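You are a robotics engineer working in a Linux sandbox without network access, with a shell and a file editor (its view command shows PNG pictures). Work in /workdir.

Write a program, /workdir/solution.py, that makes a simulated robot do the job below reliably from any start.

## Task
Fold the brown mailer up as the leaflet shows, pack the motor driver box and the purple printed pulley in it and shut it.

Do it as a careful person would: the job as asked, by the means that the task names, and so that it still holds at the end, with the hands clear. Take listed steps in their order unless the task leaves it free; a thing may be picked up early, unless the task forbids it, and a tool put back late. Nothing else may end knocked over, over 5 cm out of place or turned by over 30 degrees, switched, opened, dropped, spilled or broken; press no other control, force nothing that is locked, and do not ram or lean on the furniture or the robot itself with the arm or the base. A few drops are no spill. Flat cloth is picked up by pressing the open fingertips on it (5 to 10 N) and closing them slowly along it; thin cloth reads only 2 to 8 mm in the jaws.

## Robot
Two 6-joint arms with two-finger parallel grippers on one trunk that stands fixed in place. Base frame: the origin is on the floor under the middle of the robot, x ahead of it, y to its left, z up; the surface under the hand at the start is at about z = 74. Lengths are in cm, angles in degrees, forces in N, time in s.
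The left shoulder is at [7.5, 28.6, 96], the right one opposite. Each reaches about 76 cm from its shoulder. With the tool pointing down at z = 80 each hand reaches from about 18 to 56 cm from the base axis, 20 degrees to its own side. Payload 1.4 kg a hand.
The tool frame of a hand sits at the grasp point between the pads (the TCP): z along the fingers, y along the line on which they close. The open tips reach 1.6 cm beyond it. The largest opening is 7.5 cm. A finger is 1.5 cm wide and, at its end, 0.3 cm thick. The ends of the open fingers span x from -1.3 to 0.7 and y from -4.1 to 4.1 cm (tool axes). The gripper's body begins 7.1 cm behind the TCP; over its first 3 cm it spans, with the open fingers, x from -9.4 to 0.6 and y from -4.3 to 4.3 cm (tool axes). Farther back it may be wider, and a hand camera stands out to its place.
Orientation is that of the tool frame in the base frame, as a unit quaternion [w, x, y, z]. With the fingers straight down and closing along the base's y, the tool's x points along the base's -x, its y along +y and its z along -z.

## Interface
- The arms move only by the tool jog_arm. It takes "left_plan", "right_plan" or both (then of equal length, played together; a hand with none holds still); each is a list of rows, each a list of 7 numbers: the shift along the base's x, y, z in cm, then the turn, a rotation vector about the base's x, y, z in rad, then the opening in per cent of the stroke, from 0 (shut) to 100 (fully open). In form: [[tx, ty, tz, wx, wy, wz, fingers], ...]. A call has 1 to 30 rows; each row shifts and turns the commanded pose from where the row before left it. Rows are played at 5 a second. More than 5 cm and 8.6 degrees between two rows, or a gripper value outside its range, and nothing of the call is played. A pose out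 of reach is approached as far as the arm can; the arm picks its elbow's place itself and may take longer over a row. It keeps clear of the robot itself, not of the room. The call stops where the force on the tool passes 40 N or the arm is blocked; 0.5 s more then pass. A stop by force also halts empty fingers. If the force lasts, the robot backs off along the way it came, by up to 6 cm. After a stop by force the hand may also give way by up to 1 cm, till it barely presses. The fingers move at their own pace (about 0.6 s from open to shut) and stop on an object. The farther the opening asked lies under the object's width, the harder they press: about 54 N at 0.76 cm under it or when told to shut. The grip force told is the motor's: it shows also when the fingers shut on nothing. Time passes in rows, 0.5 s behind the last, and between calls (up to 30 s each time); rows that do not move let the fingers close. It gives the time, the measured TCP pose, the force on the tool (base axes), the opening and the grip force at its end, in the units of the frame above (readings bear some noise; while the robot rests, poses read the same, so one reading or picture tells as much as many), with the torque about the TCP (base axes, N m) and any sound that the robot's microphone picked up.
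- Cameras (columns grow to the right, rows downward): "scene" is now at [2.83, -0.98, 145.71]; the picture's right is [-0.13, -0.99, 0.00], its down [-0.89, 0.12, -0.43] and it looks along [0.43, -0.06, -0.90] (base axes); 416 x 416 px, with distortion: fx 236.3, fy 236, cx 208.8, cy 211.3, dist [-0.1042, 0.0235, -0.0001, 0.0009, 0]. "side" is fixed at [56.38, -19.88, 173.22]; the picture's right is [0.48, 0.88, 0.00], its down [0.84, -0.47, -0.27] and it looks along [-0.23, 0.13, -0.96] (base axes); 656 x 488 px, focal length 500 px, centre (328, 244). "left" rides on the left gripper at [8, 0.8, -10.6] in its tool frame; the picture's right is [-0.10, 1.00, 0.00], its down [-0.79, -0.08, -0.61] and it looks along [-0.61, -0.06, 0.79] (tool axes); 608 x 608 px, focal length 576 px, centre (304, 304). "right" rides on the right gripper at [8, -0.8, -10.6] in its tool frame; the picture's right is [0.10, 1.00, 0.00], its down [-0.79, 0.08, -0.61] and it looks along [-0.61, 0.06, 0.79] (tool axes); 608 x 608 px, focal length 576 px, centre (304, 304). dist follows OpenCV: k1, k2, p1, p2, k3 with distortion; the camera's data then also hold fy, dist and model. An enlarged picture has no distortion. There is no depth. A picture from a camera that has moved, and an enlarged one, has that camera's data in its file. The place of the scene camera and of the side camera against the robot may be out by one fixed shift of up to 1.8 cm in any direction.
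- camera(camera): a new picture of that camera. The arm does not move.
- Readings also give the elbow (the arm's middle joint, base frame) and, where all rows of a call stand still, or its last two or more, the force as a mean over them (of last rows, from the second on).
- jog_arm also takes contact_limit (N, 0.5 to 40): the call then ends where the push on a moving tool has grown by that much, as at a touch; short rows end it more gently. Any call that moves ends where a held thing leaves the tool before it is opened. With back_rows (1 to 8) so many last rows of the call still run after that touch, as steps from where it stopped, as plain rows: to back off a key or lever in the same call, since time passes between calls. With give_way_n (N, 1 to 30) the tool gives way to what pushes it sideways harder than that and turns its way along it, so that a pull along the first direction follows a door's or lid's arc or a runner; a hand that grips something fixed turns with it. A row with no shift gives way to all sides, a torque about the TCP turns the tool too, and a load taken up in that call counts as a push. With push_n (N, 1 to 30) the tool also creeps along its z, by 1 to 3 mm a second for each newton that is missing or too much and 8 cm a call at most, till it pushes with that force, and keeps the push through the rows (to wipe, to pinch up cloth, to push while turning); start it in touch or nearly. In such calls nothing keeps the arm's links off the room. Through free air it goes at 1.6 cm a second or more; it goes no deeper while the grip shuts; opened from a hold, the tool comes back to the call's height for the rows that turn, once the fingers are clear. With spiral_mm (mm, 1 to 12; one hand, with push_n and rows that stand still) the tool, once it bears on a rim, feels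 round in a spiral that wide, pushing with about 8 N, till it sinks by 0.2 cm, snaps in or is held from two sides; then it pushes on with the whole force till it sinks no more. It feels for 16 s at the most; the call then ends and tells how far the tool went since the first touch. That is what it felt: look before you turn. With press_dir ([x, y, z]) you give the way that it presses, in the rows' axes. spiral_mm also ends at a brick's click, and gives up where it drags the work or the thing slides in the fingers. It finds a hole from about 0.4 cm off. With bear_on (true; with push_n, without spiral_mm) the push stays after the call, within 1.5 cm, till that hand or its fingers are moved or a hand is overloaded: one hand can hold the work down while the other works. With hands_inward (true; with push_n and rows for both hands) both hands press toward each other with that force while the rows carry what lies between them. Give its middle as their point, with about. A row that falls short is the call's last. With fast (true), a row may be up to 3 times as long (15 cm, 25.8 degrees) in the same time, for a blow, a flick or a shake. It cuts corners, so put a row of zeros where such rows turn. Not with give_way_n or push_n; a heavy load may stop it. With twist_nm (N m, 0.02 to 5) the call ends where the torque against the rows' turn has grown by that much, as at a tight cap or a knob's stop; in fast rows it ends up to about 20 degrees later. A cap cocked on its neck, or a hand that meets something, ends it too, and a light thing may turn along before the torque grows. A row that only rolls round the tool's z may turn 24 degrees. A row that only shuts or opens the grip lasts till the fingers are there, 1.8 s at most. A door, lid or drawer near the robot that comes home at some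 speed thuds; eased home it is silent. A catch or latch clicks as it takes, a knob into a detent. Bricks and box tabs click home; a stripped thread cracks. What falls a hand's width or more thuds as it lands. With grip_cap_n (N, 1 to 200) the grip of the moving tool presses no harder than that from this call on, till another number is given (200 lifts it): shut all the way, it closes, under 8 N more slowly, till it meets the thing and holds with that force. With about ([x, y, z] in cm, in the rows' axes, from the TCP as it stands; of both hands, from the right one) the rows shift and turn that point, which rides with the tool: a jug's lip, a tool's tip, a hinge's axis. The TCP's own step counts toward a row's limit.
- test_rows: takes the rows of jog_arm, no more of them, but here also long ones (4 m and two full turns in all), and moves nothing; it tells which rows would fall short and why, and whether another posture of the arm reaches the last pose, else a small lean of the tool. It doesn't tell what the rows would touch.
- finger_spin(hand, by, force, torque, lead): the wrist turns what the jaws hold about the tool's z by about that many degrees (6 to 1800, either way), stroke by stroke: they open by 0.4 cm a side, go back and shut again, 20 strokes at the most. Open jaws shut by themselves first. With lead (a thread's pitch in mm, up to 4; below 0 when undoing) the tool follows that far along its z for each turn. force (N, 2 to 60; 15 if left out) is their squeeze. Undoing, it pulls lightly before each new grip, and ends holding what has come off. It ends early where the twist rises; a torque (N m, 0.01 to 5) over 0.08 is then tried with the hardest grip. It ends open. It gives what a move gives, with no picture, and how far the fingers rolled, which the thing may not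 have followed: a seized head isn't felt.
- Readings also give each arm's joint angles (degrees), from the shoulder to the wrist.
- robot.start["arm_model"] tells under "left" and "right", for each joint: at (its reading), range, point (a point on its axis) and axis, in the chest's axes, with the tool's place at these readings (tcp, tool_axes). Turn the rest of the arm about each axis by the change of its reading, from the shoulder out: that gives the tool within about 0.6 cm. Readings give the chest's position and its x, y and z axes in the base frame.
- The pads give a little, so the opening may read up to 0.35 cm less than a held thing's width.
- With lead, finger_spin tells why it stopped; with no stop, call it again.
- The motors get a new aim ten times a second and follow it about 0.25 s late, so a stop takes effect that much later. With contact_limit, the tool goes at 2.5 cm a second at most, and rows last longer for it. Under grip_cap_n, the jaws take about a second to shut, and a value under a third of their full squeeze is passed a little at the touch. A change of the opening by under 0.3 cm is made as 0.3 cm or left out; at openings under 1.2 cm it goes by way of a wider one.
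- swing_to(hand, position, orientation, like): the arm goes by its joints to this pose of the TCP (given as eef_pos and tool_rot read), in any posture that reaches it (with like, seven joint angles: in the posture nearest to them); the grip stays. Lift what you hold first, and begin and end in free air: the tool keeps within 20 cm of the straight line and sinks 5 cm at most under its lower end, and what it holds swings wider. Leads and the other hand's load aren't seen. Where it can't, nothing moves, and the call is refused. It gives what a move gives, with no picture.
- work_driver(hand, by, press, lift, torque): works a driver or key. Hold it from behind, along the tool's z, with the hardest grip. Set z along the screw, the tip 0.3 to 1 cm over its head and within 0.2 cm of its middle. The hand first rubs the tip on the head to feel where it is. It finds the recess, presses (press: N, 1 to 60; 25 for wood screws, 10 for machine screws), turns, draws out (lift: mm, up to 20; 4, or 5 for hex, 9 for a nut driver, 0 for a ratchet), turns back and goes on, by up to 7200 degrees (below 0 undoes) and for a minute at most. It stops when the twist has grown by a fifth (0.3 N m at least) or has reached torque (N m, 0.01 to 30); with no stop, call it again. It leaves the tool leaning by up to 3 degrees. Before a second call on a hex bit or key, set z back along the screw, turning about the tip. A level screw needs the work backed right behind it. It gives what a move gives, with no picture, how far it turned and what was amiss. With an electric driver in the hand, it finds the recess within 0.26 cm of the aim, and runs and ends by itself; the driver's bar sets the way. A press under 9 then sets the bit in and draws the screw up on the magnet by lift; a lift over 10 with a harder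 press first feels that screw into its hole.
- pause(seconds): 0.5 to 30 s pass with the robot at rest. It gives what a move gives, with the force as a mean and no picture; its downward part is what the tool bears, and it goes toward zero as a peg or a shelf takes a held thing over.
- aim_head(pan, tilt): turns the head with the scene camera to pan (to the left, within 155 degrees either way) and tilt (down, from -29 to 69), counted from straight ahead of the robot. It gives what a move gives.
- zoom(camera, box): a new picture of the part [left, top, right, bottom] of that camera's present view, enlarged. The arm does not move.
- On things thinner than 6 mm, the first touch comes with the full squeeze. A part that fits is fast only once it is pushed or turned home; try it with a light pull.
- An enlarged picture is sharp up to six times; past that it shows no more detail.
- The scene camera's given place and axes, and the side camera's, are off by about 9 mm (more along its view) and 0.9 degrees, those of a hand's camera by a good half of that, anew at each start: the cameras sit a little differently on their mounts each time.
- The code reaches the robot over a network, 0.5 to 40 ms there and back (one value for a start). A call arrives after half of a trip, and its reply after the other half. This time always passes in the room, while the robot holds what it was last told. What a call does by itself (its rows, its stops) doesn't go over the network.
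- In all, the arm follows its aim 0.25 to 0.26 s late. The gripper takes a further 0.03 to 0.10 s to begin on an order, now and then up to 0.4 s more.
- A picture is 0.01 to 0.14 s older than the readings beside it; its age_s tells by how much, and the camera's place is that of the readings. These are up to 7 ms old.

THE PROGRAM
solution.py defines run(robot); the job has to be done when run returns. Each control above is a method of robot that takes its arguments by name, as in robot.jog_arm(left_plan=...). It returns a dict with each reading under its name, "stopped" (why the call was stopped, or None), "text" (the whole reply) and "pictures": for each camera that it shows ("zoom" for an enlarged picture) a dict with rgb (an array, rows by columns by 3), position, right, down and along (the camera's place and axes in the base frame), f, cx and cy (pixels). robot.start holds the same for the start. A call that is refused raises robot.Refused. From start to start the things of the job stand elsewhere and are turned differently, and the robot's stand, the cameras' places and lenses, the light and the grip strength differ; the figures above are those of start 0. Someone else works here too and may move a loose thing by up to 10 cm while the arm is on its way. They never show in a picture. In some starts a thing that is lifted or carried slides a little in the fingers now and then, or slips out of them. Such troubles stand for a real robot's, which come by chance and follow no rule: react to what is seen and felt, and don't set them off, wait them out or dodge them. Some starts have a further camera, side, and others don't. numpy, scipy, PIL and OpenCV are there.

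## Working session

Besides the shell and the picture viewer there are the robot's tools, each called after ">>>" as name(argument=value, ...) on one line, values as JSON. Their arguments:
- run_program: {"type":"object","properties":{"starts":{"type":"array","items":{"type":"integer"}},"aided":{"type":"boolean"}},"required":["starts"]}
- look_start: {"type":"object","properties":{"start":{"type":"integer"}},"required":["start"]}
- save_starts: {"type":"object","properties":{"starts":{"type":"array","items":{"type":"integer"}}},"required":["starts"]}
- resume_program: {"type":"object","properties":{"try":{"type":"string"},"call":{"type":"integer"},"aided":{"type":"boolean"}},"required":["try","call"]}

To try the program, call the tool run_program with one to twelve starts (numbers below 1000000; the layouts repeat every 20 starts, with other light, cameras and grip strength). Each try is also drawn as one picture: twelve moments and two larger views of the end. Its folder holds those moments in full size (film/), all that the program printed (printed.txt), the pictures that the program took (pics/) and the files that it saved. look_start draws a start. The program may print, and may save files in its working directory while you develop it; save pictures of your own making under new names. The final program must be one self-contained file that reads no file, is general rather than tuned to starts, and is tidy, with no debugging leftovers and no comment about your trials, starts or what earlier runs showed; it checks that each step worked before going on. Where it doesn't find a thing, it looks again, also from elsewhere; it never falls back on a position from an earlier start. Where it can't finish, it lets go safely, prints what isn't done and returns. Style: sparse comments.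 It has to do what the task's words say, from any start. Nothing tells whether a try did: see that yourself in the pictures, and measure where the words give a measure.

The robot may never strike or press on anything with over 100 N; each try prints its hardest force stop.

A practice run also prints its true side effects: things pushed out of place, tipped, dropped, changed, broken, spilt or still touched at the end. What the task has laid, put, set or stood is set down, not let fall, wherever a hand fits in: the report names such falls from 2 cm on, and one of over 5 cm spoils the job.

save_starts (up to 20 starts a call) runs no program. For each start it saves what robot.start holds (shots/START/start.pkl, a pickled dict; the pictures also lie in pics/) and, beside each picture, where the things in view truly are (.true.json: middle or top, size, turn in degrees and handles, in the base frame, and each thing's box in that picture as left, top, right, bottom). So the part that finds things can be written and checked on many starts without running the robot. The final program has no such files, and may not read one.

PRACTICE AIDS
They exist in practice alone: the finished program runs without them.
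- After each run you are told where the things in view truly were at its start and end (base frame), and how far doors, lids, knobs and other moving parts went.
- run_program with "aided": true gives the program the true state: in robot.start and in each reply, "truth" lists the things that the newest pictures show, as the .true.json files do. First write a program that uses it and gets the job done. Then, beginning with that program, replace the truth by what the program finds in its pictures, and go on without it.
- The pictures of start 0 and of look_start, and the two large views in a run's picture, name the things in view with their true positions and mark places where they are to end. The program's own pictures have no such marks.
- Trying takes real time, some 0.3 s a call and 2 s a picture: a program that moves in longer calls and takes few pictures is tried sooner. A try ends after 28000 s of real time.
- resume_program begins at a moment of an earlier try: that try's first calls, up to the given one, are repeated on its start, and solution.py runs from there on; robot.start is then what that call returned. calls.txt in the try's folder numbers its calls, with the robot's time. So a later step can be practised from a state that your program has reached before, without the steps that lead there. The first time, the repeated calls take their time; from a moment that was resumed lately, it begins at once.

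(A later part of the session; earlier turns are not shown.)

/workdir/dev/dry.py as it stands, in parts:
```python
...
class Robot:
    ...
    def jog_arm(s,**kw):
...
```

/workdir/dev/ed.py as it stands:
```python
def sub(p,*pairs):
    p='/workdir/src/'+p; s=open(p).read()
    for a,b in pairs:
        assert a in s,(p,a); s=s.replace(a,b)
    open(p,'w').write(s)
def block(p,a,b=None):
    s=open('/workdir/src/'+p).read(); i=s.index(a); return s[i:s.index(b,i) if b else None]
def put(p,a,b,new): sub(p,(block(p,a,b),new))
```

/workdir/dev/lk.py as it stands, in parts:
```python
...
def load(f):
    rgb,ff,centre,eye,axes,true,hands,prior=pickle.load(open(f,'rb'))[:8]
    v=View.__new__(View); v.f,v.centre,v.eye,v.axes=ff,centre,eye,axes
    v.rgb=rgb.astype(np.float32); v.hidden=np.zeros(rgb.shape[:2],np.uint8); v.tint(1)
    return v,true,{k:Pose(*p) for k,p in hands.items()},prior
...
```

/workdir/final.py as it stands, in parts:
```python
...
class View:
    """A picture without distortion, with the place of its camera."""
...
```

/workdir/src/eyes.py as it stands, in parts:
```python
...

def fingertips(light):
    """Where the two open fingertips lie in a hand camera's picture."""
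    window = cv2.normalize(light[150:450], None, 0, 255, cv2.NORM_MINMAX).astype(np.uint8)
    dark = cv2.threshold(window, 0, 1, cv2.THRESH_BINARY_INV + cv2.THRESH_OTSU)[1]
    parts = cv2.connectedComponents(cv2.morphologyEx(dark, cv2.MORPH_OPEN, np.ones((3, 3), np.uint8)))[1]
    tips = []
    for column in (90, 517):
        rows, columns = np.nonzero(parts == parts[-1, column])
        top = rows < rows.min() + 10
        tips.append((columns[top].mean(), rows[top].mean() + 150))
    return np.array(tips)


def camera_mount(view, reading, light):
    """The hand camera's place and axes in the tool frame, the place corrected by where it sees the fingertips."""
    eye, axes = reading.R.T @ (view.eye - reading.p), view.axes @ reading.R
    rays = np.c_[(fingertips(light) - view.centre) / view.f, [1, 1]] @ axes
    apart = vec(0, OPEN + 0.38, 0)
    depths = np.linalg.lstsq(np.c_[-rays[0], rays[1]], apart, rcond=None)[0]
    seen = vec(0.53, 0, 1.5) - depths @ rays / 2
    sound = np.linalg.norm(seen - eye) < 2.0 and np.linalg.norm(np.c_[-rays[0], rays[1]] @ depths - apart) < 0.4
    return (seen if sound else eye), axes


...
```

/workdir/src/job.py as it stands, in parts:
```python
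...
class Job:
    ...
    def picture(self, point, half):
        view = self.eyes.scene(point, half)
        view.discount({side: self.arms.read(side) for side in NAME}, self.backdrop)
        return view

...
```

```bash
cd /workdir/runs; awk '/^(9[0-9]|1[01][0-9]|12[0-3]) /' 098_start206/log.txt | sed -E 's/ f[-+]\/[A-Za-z]+[-+*0-9.]*(@[0-9])?//g' | cut -c1-150 | grep -v " look "
```

```text
90 pinch_91: M28.3,5.8,2 Lwing=27 | l 17.6,8.9,1.4 e-0.1,1.0,-0.4 r1,0,0 F-3,2,0 w4.0
91 pinch_92: Lwing=39 | l 17.7,9.1,1.0 e-0.0,0.5,-0.1 r2,-0,0 F-2,1,1 w1.0
92 pinch_93: Lwing=48 | l 17.7,9.0,1.2 e-0.1,0.2,0.3 r1,0,0 F-0,-0,1 w0.2
93 =take_wing: M28.3,5.8,2 Lwing=48 
94 slide_125: back=72 Lwing=39 | l 7.5,9.3,11.9 e0.3,0.2,0.1 r-2,1,2 F4,-1,-3 w0.2
95 slide_126: back=37 lid=13 | l 13.2,9.4,8.8 e-0.3,0.4,-0.3 r2,-1,-0 F-4,2,3 w0.2
96 releas19: M28.6,5.0,4 back=40 Lwing=37 lid=7 | r 1.9,-1.3,3.9 e-0.2,-0.1,-0.4 r-0,0,-0 F-1,-2,-0 w2.5 
97 slide_128: M28.6,4.9,4 | r 1.9,-18.6,8.5 e0.0,0.1,-0.1 r-0,-0,-0 F3,1,-1 w7.5 
98 slide_131: M33.3,3.5,5 | l 13.1,9.3,9.1 e-0.6,0.1,-0.1 r-0,1,0 F-3,1,0 w0.2
99 slide_133: M33.5,3.3,4 back=34 Lwing=26 lid=2 | l 14.9,9.7,7.2 e-0.2,0.1,0.1 r0,0,0 F-7,-2,1 w0.2
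100 slide_134: back=29 | l 14.9,9.7,7.3 e-0.2,0.0,0.1 r0,0,0 F-2,0,0 w4.0 
101 slide_135: | l 14.5,15.0,9.6 e-0.3,0.1,-0.4 r0,1,-0 F-0,-1,-2 w4.0 
103 =slide_to_work: M33.5,3.3,4 back=29? Lwing=24 
106 hold14: | r -0.6,-18.7,0.3 e2.8,2.0,2.5 r6,-5,1 F-3,1,16 w7.5
108 press_151: | l 22.3,16.9,6.5 e-0.4,0.0,0.3 r-0,-0,-0 F4,1,-0 w0.0 
109 press_152: M33.5,3.2,4 z2.0 t8 back=81 lid=8 Rinner=4 Rtop=3 | l 7.3,3.8,17.6 e0.5,0.1,-0.5 r0,-1,1 F6,1,0 w0.0
110 press_153: M33.5,3.3,4 back=119 Rinner=0 Rtop=-0 | l 0.6,5.0,9.2 e0.9,-0.0,0.2 r-1,-2,0 F4,1,-3 w0.0
111 press_154: back=130 lid=1 | l 1.7,3.0,4.8 e0.2,-0.1,0.9 r-1,-1,0 F-3,2,5 w0.0@-0
112 press_156: back=141 Lbe=-7 Rbe=-7 | l 0.9,3.1,4.0 e3.0,-1.7,2.8 r-4,-7,0 F2,-0,11 w0.0
113 press_156: back=146 Lbe=-19 Rbe=-19 | l 0.3,3.3,3.5 e4.8,-2.8,3.8 r-7,-10,0 F2,1,18 w0.0
114 press_156: back=149 Lbe=-27 Rbe=-27 | l -0.0,3.5,3.1 e5.9,-3.3,4.3 r-8,-12,0 F3,2,23 w0.0
115 press_156: back=152 Lbe=-36 Rbe=-36 | l -0.3,3.7,2.5 e6.9,-4.0,4.3 r-9,-14,0 F4,1,24 w0.0
116 press_156: back=156 Lbe=-52 Rbe=-52 | l -0.6,3.7,2.1 e7.9,-4.7,4.4 r-10,-16,0 F5,2,26 w0.0
118 press_160: back=91 Lbe=-31 Rbe=-31 | l 11.4,17.2,17.3 e-0.1,0.2,0.0 r1,-0,-0 F7,0,0 w0.0 
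119 releas19: | r -1.0,-18.5,4.1 e-0.3,0.1,-0.2 r1,1,-0 F1,-1,-3 w7.5 
123 =raise_back: M33.5,3.3,4 back=91 Lbe=-31 Lwing=24 Rbe=-31? 
```

```bash
cd /workdir/runs; for d in 098_* 090_* 088_*; do echo "$d $(grep -h '^mount' $d/log.txt | cut -d']' -f1 | tr '\n' ' ')"; done; python3 - <<'E'
import json,glob,numpy as np,pickle
from scipy.spatial.transform import Rotation as R
for s in (100,101):
    d=pickle.load(open(f'/workdir/shots/{s}/start.pkl','rb'))
    for n in('left','right'):
        w,x,y,z=d[n+'_tool_rot']; M=R.from_quat([x,y,z,w]).as_matrix(); print(n,M.T@(np.array(d['pictures'][n]['position'])-d[n+'_eef_pos']))
E
ls 098_start200/pics | head -50 | tr '\n' ' '
```

```text
098_start200 mount [  8.04   0.85 -10.85 mount [  7.96  -0.85 -10.67 
098_start206 mount [ 7.9   0.91 -9.97 mount [  8.33  -1.16 -10.49 
098_start208 mount [  8.01   0.63 -10.56 mount [  8.07  -0.28 -10.14 
090_start40 mount [  8.03   1.2  -10.32 mount [  7.25  -0.64 -10.56 
090_start41 mount [  8.13   0.84 -10.65 mount [  7.42  -0.65 -10.87 
090_start42 mount [  8.07   1.31 -10.82 mount [  7.27  -1.17 -10.6  
090_start44 mount [ 7.75  0.71 -9.94 mount [  7.81  -1.48 -10.26 
090_start45 mount [  7.39   0.36 -10.2  mount [  7.92  -1.06 -10.19 
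090_start52 mount [  8.46   0.62 -10.83 mount [  7.76  -1.52 -10.71 
090_start57 mount [  7.12   1.16 -10.09 mount [  8.32  -1.12 -10.88 
090_start58 
088_start10 mount [  7.49   0.34 -10.39 mount [  7.53  -0.27 -10.19 
088_start11 mount [  8.18   0.73 -10.43 mount [  7.92  -1.04 -10.45 
088_start21 mount [  8.12   0.91 -10.56 mount [  8.19  -0.85 -10.4  
088_start24 mount [  8.44   0.89 -10.77 mount [  8.13  -0.62 -10.96 
088_start32 mount [  8.01   0.93 -11.28 mount [  8.39  -1.09 -10.41 
088_start38 mount [  8.07   0.68 -10.68 mount [  7.47  -1.08 -10.38 
088_start6 mount [  7.73   0.68 -10.01 mount [  8.1   -0.84 -10.64 
088_start7 mount [  7.89   0.54 -10.57 mount [  8.38  -0.54 -10.07 
left [  8.11190531   0.80289833 -10.53273689]
right [  7.85865455  -0.75545273 -10.69058183]
left [  7.77085111   0.71484262 -10.49797471]
right [  8.03284784  -0.70427176 -10.69392149]
000_left.json 000_left.png 000_right.json 000_right.png 000_scene.json 000_scene.png 000_side.json 000_side.png 003_scene.json 003_scene.png 004_zoom.json 004_zoom.png 005_zoom.json 005_zoom.png 006_zoom.json 006_zoom.png 007_zoom.json 007_zoom.png 008_zoom.json 008_zoom.png 010_left.json 010_left.png 012_left.json 012_left.png 015_left.json 015_left.png 017_left.json 017_left.png 019_left.json 019_left.png 022_left.json 022_left.png 024_left.json 024_left.png 026_left.json 026_left.png 029_left.json 029_left.png 033_right.json 033_right.png 035_right.json 035_right.png 037_right.json 037_right.png 040_right.json 040_right.png 042_right.json 042_right.png 044_right.json 044_right.png 
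```

```bash
cd /workdir; cat src/view.py; cat dev/harness.py | head -90
```

```text
from card import *


class View:
    """A picture without distortion, with the place of its camera."""

    def __init__(self, picture, gains=1.0):
        self.f, self.centre = picture["f"], vec(picture["cx"], picture["cy"]) - 0.5
        self.eye = vec(*picture["position"])
        u, _, vt = np.linalg.svd(np.array([picture["right"], picture["down"], picture["along"]], float))
        self.axes = u @ vt
        self.rgb = cv2.GaussianBlur(np.asarray(picture["rgb"], np.float32), (0, 0), 0.9)
        self.hidden = np.zeros(self.rgb.shape[:2], np.uint8)
        self.tint(gains)

    def tint(self, gains):
        self.rgb = self.rgb * gains
        r, g, b = np.moveaxis(self.rgb, -1, 0)
        brown = np.clip(((r - b) / (r + 20) - 0.1) / 0.18, 0, 1)
        self.brown = brown * np.clip((0.11 - np.abs((g - b - 0.6 * (r - b)) / (r + 20) + 0.025)) / 0.04, 0, 1)
        self.light, self.likely = np.log(r + g + 30), self.brown

    def table_colours(self):
        """Samples from the middle of the table."""
        rows, columns = np.indices(self.hidden.shape)[:, ::8, ::8].reshape(2, -1)
        x, y, _ = self.on_plane(np.c_[columns, rows], TABLE).T
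        return self.rgb[rows, columns][(abs(x - 36) < 16) & (abs(y) < 32)]

    def moved(self, shift, turn):
        other = copy.copy(self)
        other.eye, other.axes = self.eye + shift, self.axes @ Rotation.from_rotvec(turn).as_matrix().T
        return other

    def project(self, points):
        d = (np.atleast_2d(points) - self.eye) @ self.axes.T
        return self.centre + self.f * d[:, :2] / np.maximum(d[:, 2:], 0.1)

    def on_plane(self, pixels, z):
        pixels = np.atleast_2d(pixels)
        d = np.c_[(pixels - self.centre) / self.f, np.ones(len(pixels))] @ self.axes
        return self.eye + d * ((z - self.eye[2]) / d[:, 2:])

    def scale(self, points):
        """Pixels to the centimetre at these points."""
        return self.f / np.maximum((np.atleast_2d(points) - self.eye) @ self.axes[2], 1.0)

    def overhead(self, image, middle, n, cell):
        """An image of this view as it lies on the level plane through `middle`: rows along x, columns along y."""
        grid = np.mgrid[-n:n + 1, -n:n + 1, :1].reshape(3, -1).T * cell + middle
        pixels = self.project(grid).reshape(2 * n + 1, -1, 2)
        return (sample(image, pixels) * self.holds(pixels)).astype(np.float32)

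    def outline(self, card):
        shape = np.zeros_like(self.hidden)
        for outline in card.outlines():
            cv2.fillPoly(shape, [np.round(self.project(outline) * 16).astype(np.int32)], 1, shift=4)
        return shape > 0

    def discount(self, hands, backdrop):
        """Marks what tells nothing of the card: what the arms and the robot's beam cover, and what is brown without it."""
        for side, pose in hands.items():
            for centres, radius in arm_shapes(side, pose):
                if ((centres - self.eye) @ self.axes[2]).min() > 5:
                    ring = np.array([(cos(a), sin(a)) for a in range(0, 360, 30)]) * (radius + 0.5)
                    points = self.project(centres)[:, None] + self.scale(centres)[:, None, None] * ring
                    cv2.fillConvexPoly(self.hidden, cv2.convexHull(points.reshape(-1, 2).astype(np.int32)), 1)
        pixels = np.moveaxis(np.indices(self.hidden.shape)[::-1], 0, -1)
        self.hidden[self.on_plane(pixels.reshape(-1, 2), 96)[:, 0].reshape(self.hidden.shape) < 14.4] = 1
        on_table = self.on_plane(pixels.reshape(-1, 2), TABLE)
        behind = sample(backdrop.likely, backdrop.project(on_table).reshape(pixels.shape)) if backdrop else 0
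        self.likely = np.where(self.hidden, 0.5, self.brown * (1 - behind / 2))

    def without(self, card):
        """Leaves the card out of what is brown, so that the view can serve as a backdrop."""
        self.likely = cv2.dilate(self.brown * (1 - cv2.dilate(self.outline(card).astype(np.uint8), np.ones((7, 7)))), np.ones((3, 3)))
        return self

    def holds(self, pixels, margin=2):
        within = ((pixels > margin) & (pixels < vec(*self.rgb.shape[1::-1]) - 1 - margin)).all(-1)
        column, row = np.moveaxis(pixels * within[..., None], -1, 0).astype(int)
        return within & (self.hidden[row, column] == 0)


def sample(image, pixels):
    pixels = pixels.astype(np.float32)
    return cv2.remap(image, pixels[..., 0], pixels[..., 1], cv2.INTER_LINEAR, borderMode=cv2.BORDER_REPLICATE)


class Edges:
    """The edges of the card that a view should show."""

    def __init__(self, view, card):
        normals = card.R[:, :, 2]
        face = np.sign(np.einsum("ij,ij->i", normals, view.eye - card.t))
        local = np.c_[RIM_AT, face[RIM_PANEL] * THICK / 2]
        P = card.points(RIM_PANEL, local)
        out = np.einsum("nij,nj->ni", card.R[RIM_PANEL][:, :, :2], RIM_OUT)
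        along = np.cross(normals[RIM_PANEL], out)
        pixel = view.project(P)
        way = (view.project(P + 0.1 * along) - pixel)[:, ::-1] * (1, -1)
        way /= np.linalg.norm(way, axis=1, keepdims=True) + 1e-9
        spread = np.einsum("ni,ni->n", view.project(P + 0.1 * out) - pixel, way) / (0.1 * view.scale(P))
        way *= np.sign(spread)[:, None]
        bent = np.einsum("ni,ni->n", normals[RIM_PANEL], normals[RIM_BEYOND]) < cos(35)
        keep = np.flatnonzero(view.holds(pixel) & ((RIM_BEYOND < 0) | bent) & (np.abs(spread) > 0.08))
        gap = 0.4 / np.linalg.norm(P[keep] - view.eye, axis=1)
        front = card.hits(view.eye, P[keep] - 0.15 * out[keep])
        front[np.arange(len(keep)), RIM_PANEL[keep]] = np.inf
        keep = keep[front.min(1) > 1 - gap]
        beside = P[keep] + 0.1 * (way[keep] @ view.axes[:2])
        behind = card.hits(view.eye, beside)
        behind[np.arange(len(keep)), RIM_PANEL[keep]] = np.inf
        self.free = np.isinf(behind.min(1))
        self.panel, self.local, self.pixel, self.way = RIM_PANEL[keep], local[keep], pixel[keep], way[keep]
        self.scale, self.view = view.scale(P[keep]), view

    def strengths(self, offsets):
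        """How much the picture looks like each edge at these offsets (cm) across it."""
        at = self.pixel[:, None] + self.way[:, None] * (self.scale[:, None] * offsets)[..., None]
        step = 1.6 * self.way[:, None]
        inner, outer = sample(self.view.brown, at - step), sample(self.view.brown, at + step)
        shade = sample(self.view.light, at - step) - sample(self.view.light, at + step)
        outline = np.maximum(inner - outer, inner * np.clip(shade, 0, 0.6) / 0.6)
        overlap = inner * np.clip(np.abs(shade), 0, 0.25) / 0.25
        return np.where(self.free[:, None], outline, 0.7 * overlap) * self.view.holds(at)

    def find(self, reach):
        """Moves each edge to where the picture shows it, within reach (cm); gives how clearly it shows."""
        offsets = np.linspace(-reach, reach, 2 * int(min(reach * self.scale.max(), 40)) + 3)
        strength = self.strengths(offsets)
        rating = cv2.GaussianBlur((strength * np.exp(-0.5 * (offsets / reach) ** 2)).astype(np.float32), (5, 1), 1.0)
        best = rating.argmax(1)
        self.found = self.pixel + self.way * (self.scale * offsets[best])[:, None]
        self.weight = np.clip((strength[np.arange(len(best)), best] - 0.15) / 0.35, 0, 1)
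        return self.weight

    def misfit(self, view, card):
        d = view.project(card.points(self.panel, self.local)) - self.found
        return self.weight * np.einsum("ni,ni->n", d, self.way) / self.scale


def fit(model, start, spread, reaches, guess=None, trust=0.0):
    """Fits the numbers that `model` turns into (view, card) pairs; `spread` tells how far each may be off `start`."""
    spread = vec(*spread)
    x, unit = np.zeros(len(start)) if guess is None else (guess - start) / spread, np.eye(len(start))
    for reach in reaches:
        edges = [Edges(view, card) for view, card in model(start + x * spread)]
        for e in edges:
            e.find(reach)

        def misfit(x):
            return np.concatenate([e.misfit(*pair) for e, pair in zip(edges, model(start + x * spread))])

        off, step, prior = misfit(x), np.zeros(len(x)), (0.12 * reach) ** 2 + trust
        slope = np.array([(misfit(x + 0.01 * d) - off) / 0.01 for d in unit])
        for _ in range(5):
            weighted = slope / (1 + ((off + step @ slope) / (0.25 * reach)) ** 2)
            step = -np.linalg.solve(weighted @ slope.T + prior * unit, weighted @ off + prior * x)
        x = x + step
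    shown = np.concatenate([Edges(view, card).find(0.15) for view, card in model(start + x * spread)] + [[0]])
    return start + x * spread, shown.mean()


def cover(view, card):
    """Square centimetres within the card's outline that look like it, less those that don't."""
    return (2 * view.likely[view.outline(card)] - 1).sum() / view.scale(card.place.origin)[0] ** 2


def follow(view, card, spreads, slide=1.0):
    """Fits the card's place, and the creases in `spreads`, to a view; also gives how clearly its edges show there."""
    spread = vec(slide, slide, 3 * slide, *spreads.values())

    def model(x):
        return card.changed(x[:3], {name: card.angles[name] + by for name, by in zip(spreads, x[3:])})

    x = np.zeros(len(spread))
    for size in (0.7, 0.7, 0.35):
        for way in np.diag(spread):
            tries = x + np.outer(vec(0, -1, 1, -2, 2) * size, way)
            x = max(tries, key=lambda t: cover(view, model(t)) - 2 * np.sum((t / spread) ** 2))
    x, quality = fit(lambda x: [(view, model(x))], np.zeros(len(x)), spread, (1.0, 0.7, 0.5, 0.35, 0.25), x, 0.1)
    return model(x), quality


def gauge(view, card, crease):
    """The angle at which a crease best explains the view; where little shows, the one it has."""
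    def rating(by):
        bent = card.changed(angles={crease: card.angles[crease] + by})
        return cover(view, bent) + 1.5 * (Edges(view, bent).find(0.2) - 0.6).sum() - 2 * min((by / 8) ** 2, 2)

    lowest = -36 if "ear" in crease[0] else -4
    return card.angles[crease] + max((by for by in range(-132, 100, 4) if lowest <= card.angles[crease] + by < 110), key=rating)
import os, sys, glob, pickle, time, traceback
sys.path[:0]=['/workdir/src']
from core import *
np.set_printoptions(precision=2, suppress=True, linewidth=220)
LOG=[None]
def log(*a):
    if LOG[0] is None: LOG[0]=open('log.txt','a')
    print(*a,file=LOG[0],flush=True)
import builtins; builtins.note=log
class Spy:
    """wraps the robot: counts calls, keeps truth, logs odd replies"""
    def __init__(s,robot): s.robot=robot; s.start=robot.start; s.Refused=robot.Refused; s.n=0; s.T={}; s.last=robot.start; s.pic0=robot.start.get('pictures'); s.note(robot.start)
    def note(s,r):
        for t in r.get('truth') or []: s.T[t['name'].replace('brown mailer ','')]=dict(t,t=s.n)
    def __getattr__(s,name):
        f=getattr(s.robot,name)
        def call(**kw):
            r=f(**kw); s.n+=1; s.note(r)
            if name=='camera' and kw['camera']=='scene': s.pic0={**s.pic0,'scene':r['pictures']['scene']}
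            if name=='jog_arm':
                with open('jog.pkl','ab') as f_: pickle.dump((s.n,kw,{k:v for k,v in r.items() if k not in('pictures','truth')}),f_)
            if name not in('zoom','camera','test_rows'):
                s.last=r
                extra=[l for l in r['text'].split('\n') if l and not l.startswith(('clock','left_','right_','chest','head','left joints','right joints')) and 'stops so far' not in l]
                if extra or r['stopped']: log('   !!',s.n,str(extra or r['stopped'])[:130].replace('hand out of reach, approached as far as the arm can','OOR'))
            return r
        return call
SPY=[None]
def short(n): return n.replace('left ','L').replace('right ','R').replace('wall','').replace('front ear','fe').replace('back ear','be').replace('lid wing','wing').replace('flap','').replace(' ','')
SEEN={}
def truth(tag='',more='',full=False):
    s=SPY[0]; t=s.T.get('brown mailer')
    if not t: log(s.n,tag,more); return
    c=t['centre']; m=f"M{c[0]},{c[1]},{t['yaw']+90:.0f}"+(f" z{c[2]-74.15:.1f} t{t['tilt']}" if t['tilt']>1 or c[2]>74.35 else '')
    now={short(n):(t['now'],'' if t['t']==s.n else '?') for n,t in sorted(s.T.items()) if 'now' in t}
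    out=[f'{k}={a:.0f}{q}' for k,(a,q) in now.items() if (abs(a)>=1.5 if full else abs(a-SEEN.get(k,0))>=2)]
    SEEN.update({k:a for k,(a,q) in now.items() if full or abs(a-SEEN.get(k,0))>=2})
    log(f"{s.n} {tag}:",*([m] if full or m!=SEEN.get('M') else []),*out,more); SEEN['M']=m
def true_place():
    t=SPY[0].T['brown mailer']; return Place(t['centre'][0],t['centre'][1],t['yaw']+90)
def state(arms,side,box=None,ref=(0,0,1.6)):
    r=arms.read(side); p=r.p+r.R@vec(ref[0],ref[1]*side,ref[2]); R=box.R.T if box else np.eye(3)
    log(f"      {NAME[side][0]} tip{box.local(p) if box else p} e{R@arms.lag(side)} r{np.degrees(turn_between(arms.aim[side].R,r.R)).round(0)} F{(R@vec(*arms.now[NAME[side]+'_force'])).round(0)} w{r.gap} room{joint_room(side,r):.0f}")
def project(pic,P):
    d=np.atleast_2d(P)-pic['position']
    z=d@pic['along']; x=d@pic['right']/z; y=d@pic['down']/z
    if pic.get('dist') is not None:
        k1,k2,p1,p2,k3=pic['dist']; r2=x*x+y*y; g=1+k1*r2+k2*r2**2+k3*r2**3
        x,y=x*g+2*p1*x*y+p2*(r2+2*x*x),y*g+p1*(r2+2*y*y)+2*p2*x*y
    return np.c_[pic['cx']+pic['f']*x,pic['cy']+pic.get('fy',pic['f'])*y]
def save(name,pic):
    os.makedirs('s',exist_ok=True); cv2.imwrite(f's/{SPY[0].n:03d}_{name}.png',np.ascontiguousarray(pic['rgb'][:,:,::-1]))
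def snap(name,P,half=18,cams=('scene',)):
    s=SPY[0]
    for cam in cams:
        if cam not in('left','right') and cam not in s.pic0: continue
        if cam in('left','right'): save(name+cam[0],s.camera(camera=cam)['pictures'][cam]); continue
        pic=s.pic0[cam]; c=project(pic,P)[0]; r=half*pic['f']/((P-pic['position'])@pic['along'])
        H,W=pic['rgb'].shape[:2]
        save(name+cam[1],s.zoom(camera=cam,box=[int(b) for b in(max(0,c[0]-r),max(0,c[1]-r),min(W,c[0]+r),min(H,c[1]+r))])['pictures']['zoom'])
def key(r): return '_'.join(f'{x:.1f}' for x in [r['clock'],*r['left_eef_pos'],*r['right_eef_pos']])
def drive(robot,Job,stages,until=None):
    try: drive_(robot,Job,stages,until)
    finally: pass
def drive_(robot,Job,stages,until=None):
    spy=SPY[0]=Spy(robot); done=[]
    job=Job(spy); pickle.dump({k:v for k,v in robot.start.items() if k not in('pictures','truth')},open('jog.pkl','wb'))
    if robot.start['clock']>1:
        f='/workdir/dev/ck/'+key(robot.start)+'.pkl'
        if not os.path.exists(f):
            r=robot.start; d=lambda g:np.abs(np.array(list(map(float,os.path.basename(g)[:-4].split('_'))))-np.array(list(map(float,key(r).split('_'))))).max()
            f=min(glob.glob('/workdir/dev/ck/*.pkl'),key=d); log('nearest checkpoint',d(f))
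        D=pickle.load(open(f,'rb')); done=D['done']; spy.n=D['n']; spy.pic0=D['pic0']; spy.T={**D['T'],**spy.T}
        for t in spy.T.values():
            if t['t']==0: t['t']=spy.n
        vars(job.arms).update(D['aim'])
        for k,v in D['job'].items():
            if k=='eyes': vars(job.eyes).update(v)
            else: setattr(job,k,v)
        if not hasattr(job,'link'): job.link=(true_place(),job.card.place)
        log('resumed after',done[-1],spy.n)
    for st in stages:
        name=st if isinstance(st,str) else st[0]+str(st[1])
        if name in done: continue
        t0=time.time()
        try:
            getattr(job,st)() if isinstance(st,str) else getattr(job,st[0])(*st[1:])
        except Exception:
            log('FAIL',*[f'{f.name}{f.lineno}' for f in traceback.extract_tb(sys.exc_info()[2])[1:] if f.name not in('both','go')],repr(sys.exc_info()[1])[:150]); truth('error'); return
        done=done+[name]
```

```bash
cd /workdir/dev; cat > chk_mount.py <<'E'
import sys,glob,json,pickle; sys.path[:0]=['/workdir/src']
from eyes import *
np.set_printoptions(precision=2,suppress=True,linewidth=200)
def load(f):
    d=json.load(open(f[:-4]+'.json')); d['rgb']=cv2.imread(f)[:,:,::-1]; return d
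def jogs(run):
    out=[]; f=open(run+'/jog.pkl','rb'); pickle.load(f)
    try:
        while 1: out.append(pickle.load(f))
    except EOFError: return out
if __name__=='__main__':
  ims=[]
  for run in sys.argv[1:]:
    run='/workdir/runs/'+run; J=jogs(run)
    for side in NAME:
        n=NAME[side]; fs=[f for f in sorted(glob.glob(f'{run}/pics/0[0-5]?_{n}.png')) if '000_' not in f][:12]
        V=[View(load(f)) for f in fs]; k=int(fs[0].split('/')[-1][:3]); r=[j for j in J if j[0]<k][-1][2]
        w,x,y,z=r[n+'_tool_rot']; rd=Pose(vec(*r[n+'_eef_pos']),Rotation.from_quat([x,y,z,w]).as_matrix(),7.5)
        light=np.max([v.light for v in V],0); t=fingertips(light); eye=rd.R.T@(V[0].eye-rd.p); m=camera_mount(V[0],rd,light)
        print(run[-12:],n,len(fs),t.ravel(),eye,m[0]-eye)
        im=cv2.cvtColor(cv2.normalize(light,None,0,255,cv2.NORM_MINMAX).astype(np.uint8),cv2.COLOR_GRAY2BGR)
        for p in t: cv2.circle(im,tuple(int(a) for a in p),3,(0,0,255),1)
        ims.append(im[150:450])
  cv2.imwrite('/workdir/v/a.png',np.vstack(ims[:4]))
E
python3 chk_mount.py 098_start200 098_start206
```

```text
098_start200 left 9 [144.99 253.36 458.79 227.34] [  7.95   0.92 -10.64] [ 0.09 -0.07 -0.2 ]
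098_start200 right 10 [303.5  154.5  431.58 250.24] [  6.73   2.63 -16.56] [0. 0. 0.]
098_start206 left 10 [131.52 267.32 463.18 241.38] [  7.92   0.61 -10.58] [-0.03  0.31  0.61]
098_start206 right 9 [158.08 246.23 473.38 271.51] [  4.74  18.37 -14.99] [0. 0. 0.]
```

View /workdir/v/a.png

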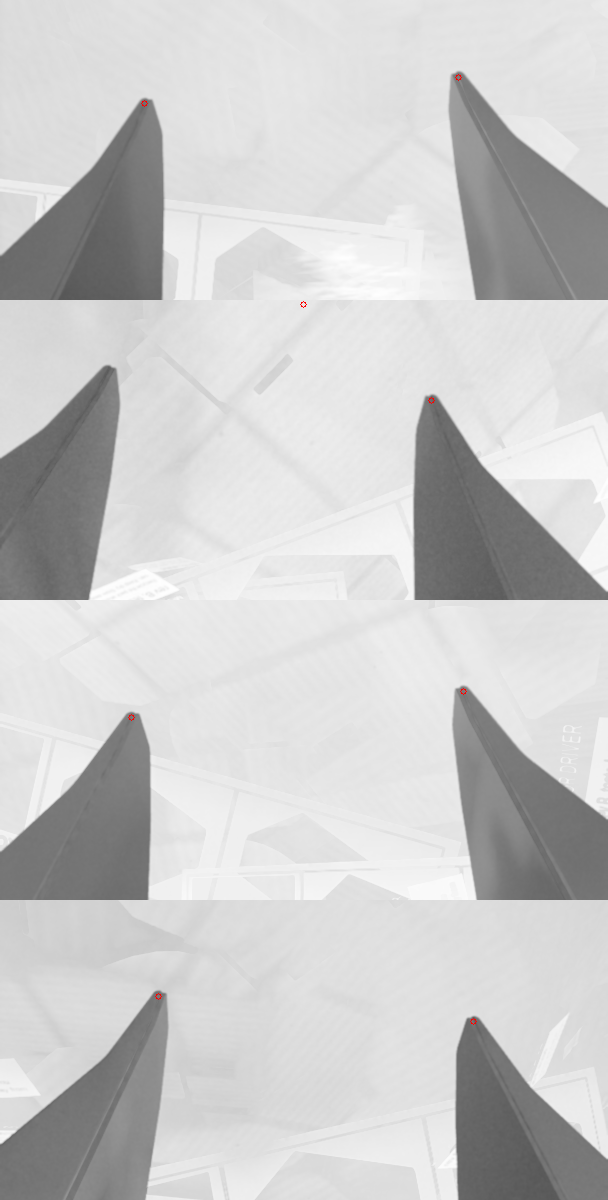

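```bash
cd /workdir/dev; python3 - <<'E'
from ed import *
put('eyes.py','def fingertips(light):','def camera_mount','''def fingertips(light):
    """Where the two open fingertips lie in a hand camera's picture."""
    window = cv2.normalize(light[120:450], None, 0, 255, cv2.NORM_MINMAX).astype(np.uint8)
    dark = cv2.threshold(window, 0, 1, cv2.THRESH_BINARY_INV + cv2.THRESH_OTSU)[1]
    parts = cv2.connectedComponents(cv2.morphologyEx(dark, cv2.MORPH_OPEN, np.ones((3, 3), np.uint8)))[1]
    tips = []
    for half in np.array_split(parts[-40:], 2, axis=1):
        rows, columns = np.nonzero(parts == np.bincount(half.ravel(), half.ravel() > 0).argmax())
        top = rows < rows.min() + 10
        tips.append((columns[top].mean(), rows[top].mean() + 120))
    return np.array(tips)


''')
E
sed -n 1,30p ../src/eyes.py | head -20; cat > chk_mount2.py <<'E'
from chk_mount import *
import os
for run in sorted(glob.glob('/workdir/runs/09[078]_*')+glob.glob('/workdir/runs/088_*')):
    out=[]
    for side in NAME:
        n=NAME[side]; fs=[f for f in sorted(glob.glob(f'{run}/pics/0[0-4]?_{n}.png')) if '000_' not in f][:12]
        if not fs: continue
        V=[View(load(f)) for f in fs]; t=fingertips(np.max([v.light for v in V],0))
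        axes=np.array([(-0.1*side,1,0),(-.79,-.08*side,-.61),(-.61,-.06*side,.79)]); u,_,vt=np.linalg.svd(axes); axes=u@vt
        rays=np.c_[(t-V[0].centre)/V[0].f,[1,1]]@axes; apart=vec(0,7.88,0); d=np.linalg.lstsq(np.c_[-rays[0],rays[1]],apart,rcond=None)[0]
        seen=vec(.53,0,1.5)-d@rays/2
        out.append(f'{np.round(seen-(8,.8*side,-10.6),1)} {np.linalg.norm(np.c_[-rays[0],rays[1]]@d-apart):.2f}')
    print(os.path.basename(run)[4:],*out)
E
python3 chk_mount2.py
```

```text
from view import *


def fingertips(light):
    """Where the two open fingertips lie in a hand camera's picture."""
    window = cv2.normalize(light[120:450], None, 0, 255, cv2.NORM_MINMAX).astype(np.uint8)
    dark = cv2.threshold(window, 0, 1, cv2.THRESH_BINARY_INV + cv2.THRESH_OTSU)[1]
    parts = cv2.connectedComponents(cv2.morphologyEx(dark, cv2.MORPH_OPEN, np.ones((3, 3), np.uint8)))[1]
    tips = []
    for half in np.array_split(parts[-40:], 2, axis=1):
        rows, columns = np.nonzero(parts == np.bincount(half.ravel(), half.ravel() > 0).argmax())
        top = rows < rows.min() + 10
        tips.append((columns[top].mean(), rows[top].mean() + 120))
    return np.array(tips)


def camera_mount(view, reading, light):
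    """The hand camera's place and axes in the tool frame, the place corrected by where it sees the fingertips."""
    eye, axes = reading.R.T @ (view.eye - reading.p), view.axes @ reading.R
    rays = np.c_[(fingertips(light) - view.centre) / view.f, [1, 1]] @ axes
start10 [-0.5 -0.5  0.2] 0.07 [-0.5  0.5  0.4] 0.03
start11 [ 0.2 -0.1  0.2] 0.05 [-0.1 -0.2  0.2] 0.06
start21 [0.1 0.1 0.1] 0.02 [ 0.2 -0.   0.2] 0.02
start24 [ 0.4  0.1 -0.2] 0.01 [ 0.1  0.2 -0.4] 0.05
start32 [ 0.   0.2 -0.7] 0.02 [ 0.4 -0.3  0.2] 0.06
start38 [ 0.1 -0.1 -0.1] 0.01 [-0.5 -0.3  0.2] 0.05
start6 [-0.3 -0.1  0.6] 0.06 [ 0.1 -0.  -0. ] 0.05
start7 [-0.1 -0.2  0. ] 0.00 [0.4 0.3 0.5] 0.08
start40 [0.  0.4 0.3] 0.03 [-0.8  0.1  0. ] 0.05
start41 [ 0.1  0.1 -0.1] 0.02 [-0.6  0.2 -0.3] 0.08
start42 [ 0.   0.5 -0.2] 0.05 [-0.7 -0.4 -0. ] 0.00
start44 [-0.2 -0.1  0.7] 0.08 [-0.2 -0.7  0.3] 0.09
start45 [-0.6 -0.4  0.4] 0.02 [-0.1 -0.2  0.4] 0.09
start52 [ 0.4 -0.2 -0.3] 0.01 [-0.3 -0.7 -0.1] 0.09
start57 [-0.9  0.4  0.5] 0.05 [ 0.3 -0.3 -0.3] 0.01
start58
start200 [ 0.   0.  -0.3] 0.03 [-0.2  0.8  0. ] 0.04
start201 [-0.1 -0.3  0.1] 0.00 [-0.2 -0.6  0.3] 0.02
start202 [-0.4 -0.1  0.4] 0.04 [0.4 0.1 0. ] 0.04
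start203 [ 0.4 -0.1  0.6] 0.00 [-0.7 -0.2  1.3] 0.03
start204 [-0.8 -0.2  1. ] 0.05 [-0.5  0.4 -0.2] 0.03
start205 [-0.   0.3 -0.4] 0.02 [-0.9 -0.3  1.2] 0.01
start206 [-0.1  0.1  0.6] 0.05 [ 0.3 -0.3  0.1] 0.03
start207 [-0.2  0.   0.2] 0.06 [ 0.5  0.3 -0.3] 0.03
start208 [-0.9 -0.6  1. ] 0.01 [0.  0.5 0.5] 0.04
start209 [0.7 0.2 0.1] 0.00 [-0.2 -0.3  0.6] 0.03
start200 [ 0.   0.  -0.3] 0.03 [-0.2  0.8  0. ] 0.04
start206 [-0.1  0.1  0.6] 0.05 [ 0.3 -0.3  0.1] 0.03
start208 [-0.9 -0.6  1. ] 0.01 [0.  0.5 0.5] 0.04
```

```bash
cd /workdir/dev; python3 - <<'E'
from chk_mount import *
J=jogs('/workdir/runs/098_start208')
for n,kw,r in J[-2:]:
    print(n,len(kw['left_plan']),np.sum(kw['left_plan'],0)[:6]); print(r['text'][:900]); 
E
ls ../runs/097_start206/film ../runs/097_start206; cat ../runs/097_start206/printed.txt
```

```text
219 7 [-0.01  0.39  0.09  0.04  0.   -0.  ]
clock: 320.9
left_eef_pos: [34.63, 17.79, 78.14]
left_tool_rot: [0.197, 0.043, 0.978, 0.062]
left_force: [1.0, 0.1, 0.5]
left_mean force: [-0.07, 0.29, 0.2]
left_torque: [-0.42, 0.07, 0.29]
left_width: 0.99
left_grip_force: 23.7
left_joint angles: [28.9, 19.6, 0.0, 132.4, 10.3, 106.3, 21.3]
left_elbow: [15.5, 24.79, 120.89]
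right_eef_pos: [30.3, 0.54, 77.11]
right_tool_rot: [-0.221, 0.674, -0.672, -0.213]
right_force: [0.7, -1.1, 5.5]
right_mean force: [-0.47, -0.24, 4.54]
right_torque: [0.3, -0.11, -0.11]
right_width: 0.21
right_grip_force: 60.1
right_joint angles: [45.4, 28.9, 0.0, 125.0, -1.3, 66.2, -39.0]
right_elbow: [16.4, -19.49, 119.09]
left joints allow a turn about the tool's z of: [140.0, -100.0]
chest position: [-0.01, 0.01, 96.0]
chest axes: [[1.0, 0.0, 0.0], [0.0, 1.0, 0.0], [0.0, 0.0, 1.0]]
head pan, tilt: [0.1, 61.9]
220 22 [-6.64  2.59 -3.75  0.07  0.25 -0.  ]
clock: 325.1
left_eef_pos: [34.25, 17.93, 78.02]
left_tool_rot: [0.193, 0.035, 0.978, 0.064]
left_force: [-0.6, 1.8, 19.3]
left_torque: [-0.63, -0.3, 0.38]
left_width: 0.94
left_grip_force: 22.3
left_joint angles: [28.9, 19.4, 0.0, 132.9, 10.7, 106.4, 22.3]
left_elbow: [15.41, 24.81, 120.9]
left hand out of reach, approached as far as the arm can: row 18 (row 18: the arm would meet the robot's body; short by 0.4 cm and 1.0 degrees)
right_eef_pos: [30.32, 0.54, 77.1]
right_tool_rot: [-0.22, 0.675, -0.672, -0.211]
right_force: [-0.3, -0.1, 5.2]
right_torque: [-0.03, -0.06, -0.04]
right_width: 0.21
right_grip_force: 60.4
right_joint angles: [45.4, 28.9, 0.0, 125.0, -1.3, 66.4, -39.0]
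right_elbow: [16.31, -19.49, 119.08]
left joints allow a turn about the tool's z of: [150.0, 0.0]
chest position: [-0.04, 0.0, 96.0]
chest axes: [[1.0, 0.0, 0.0003], [0.0, 1.0, 0.0001], [-0.0003, -0.0001, 1.0]]
../runs/097_start206:
calls.txt
film
film.png
pics
printed.txt
solution.py

../runs/097_start206/film:
00_0s.png
01_15s.png
02_37s.png
03_55s.png
04_78s.png
05_95s.png
06_121s.png
07_144s.png
08_175s.png
09_205s.png
10_255s.png
11_286s.png
Stopped: an arm was stopped: out of reach. Not done: fold and lock the first side wall; fold and lock the second side wall; pack the motor driver box; pack the purple printed pulley; shut the mailer.
```

```bash
cd /workdir; cat > solution.py <<'E'
import numpy as np
def run(robot):
    def show(tag,r):
        print(tag,r['clock'],r['left_eef_pos'],r['left_tool_rot'],r['right_eef_pos'],r['right_tool_rot'],r['stopped'],[l for l in r['text'].split('\n') if 'reach' in l or 'short' in l])
    show('start',robot.start)
    z=[0,0,0,0,0,0,100]
    r=robot.jog_arm(right_plan=[[4,0,0,0,0,0,100]]*12,left_plan=[[0,1,0,0,0,0,100]]*12); show('far',r)
    r=robot.jog_arm(right_plan=[z]*2); show('rest',r)
    r=robot.jog_arm(right_plan=[[4,0,0,0,0,0,100]]*2); show('further',r)
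    r=robot.jog_arm(right_plan=[[-4,0,0,0,0,0,100]]*4); show('back16',r)
    r=robot.jog_arm(right_plan=[[0,0,0,0,0,0.14,100]]*25); show('spin',r)
    r=robot.jog_arm(right_plan=[[0,0,0,0,0,-0.14,100]]*5); show('unspin',r)
    r=robot.jog_arm(left_plan=[[-2,0,-1,0,0,0,100]]*12); show('body',r)
    r=robot.jog_arm(left_plan=[[2,0,1,0,0,0,100]]*2); show('out',r)
E
```

```text
(no output)
```

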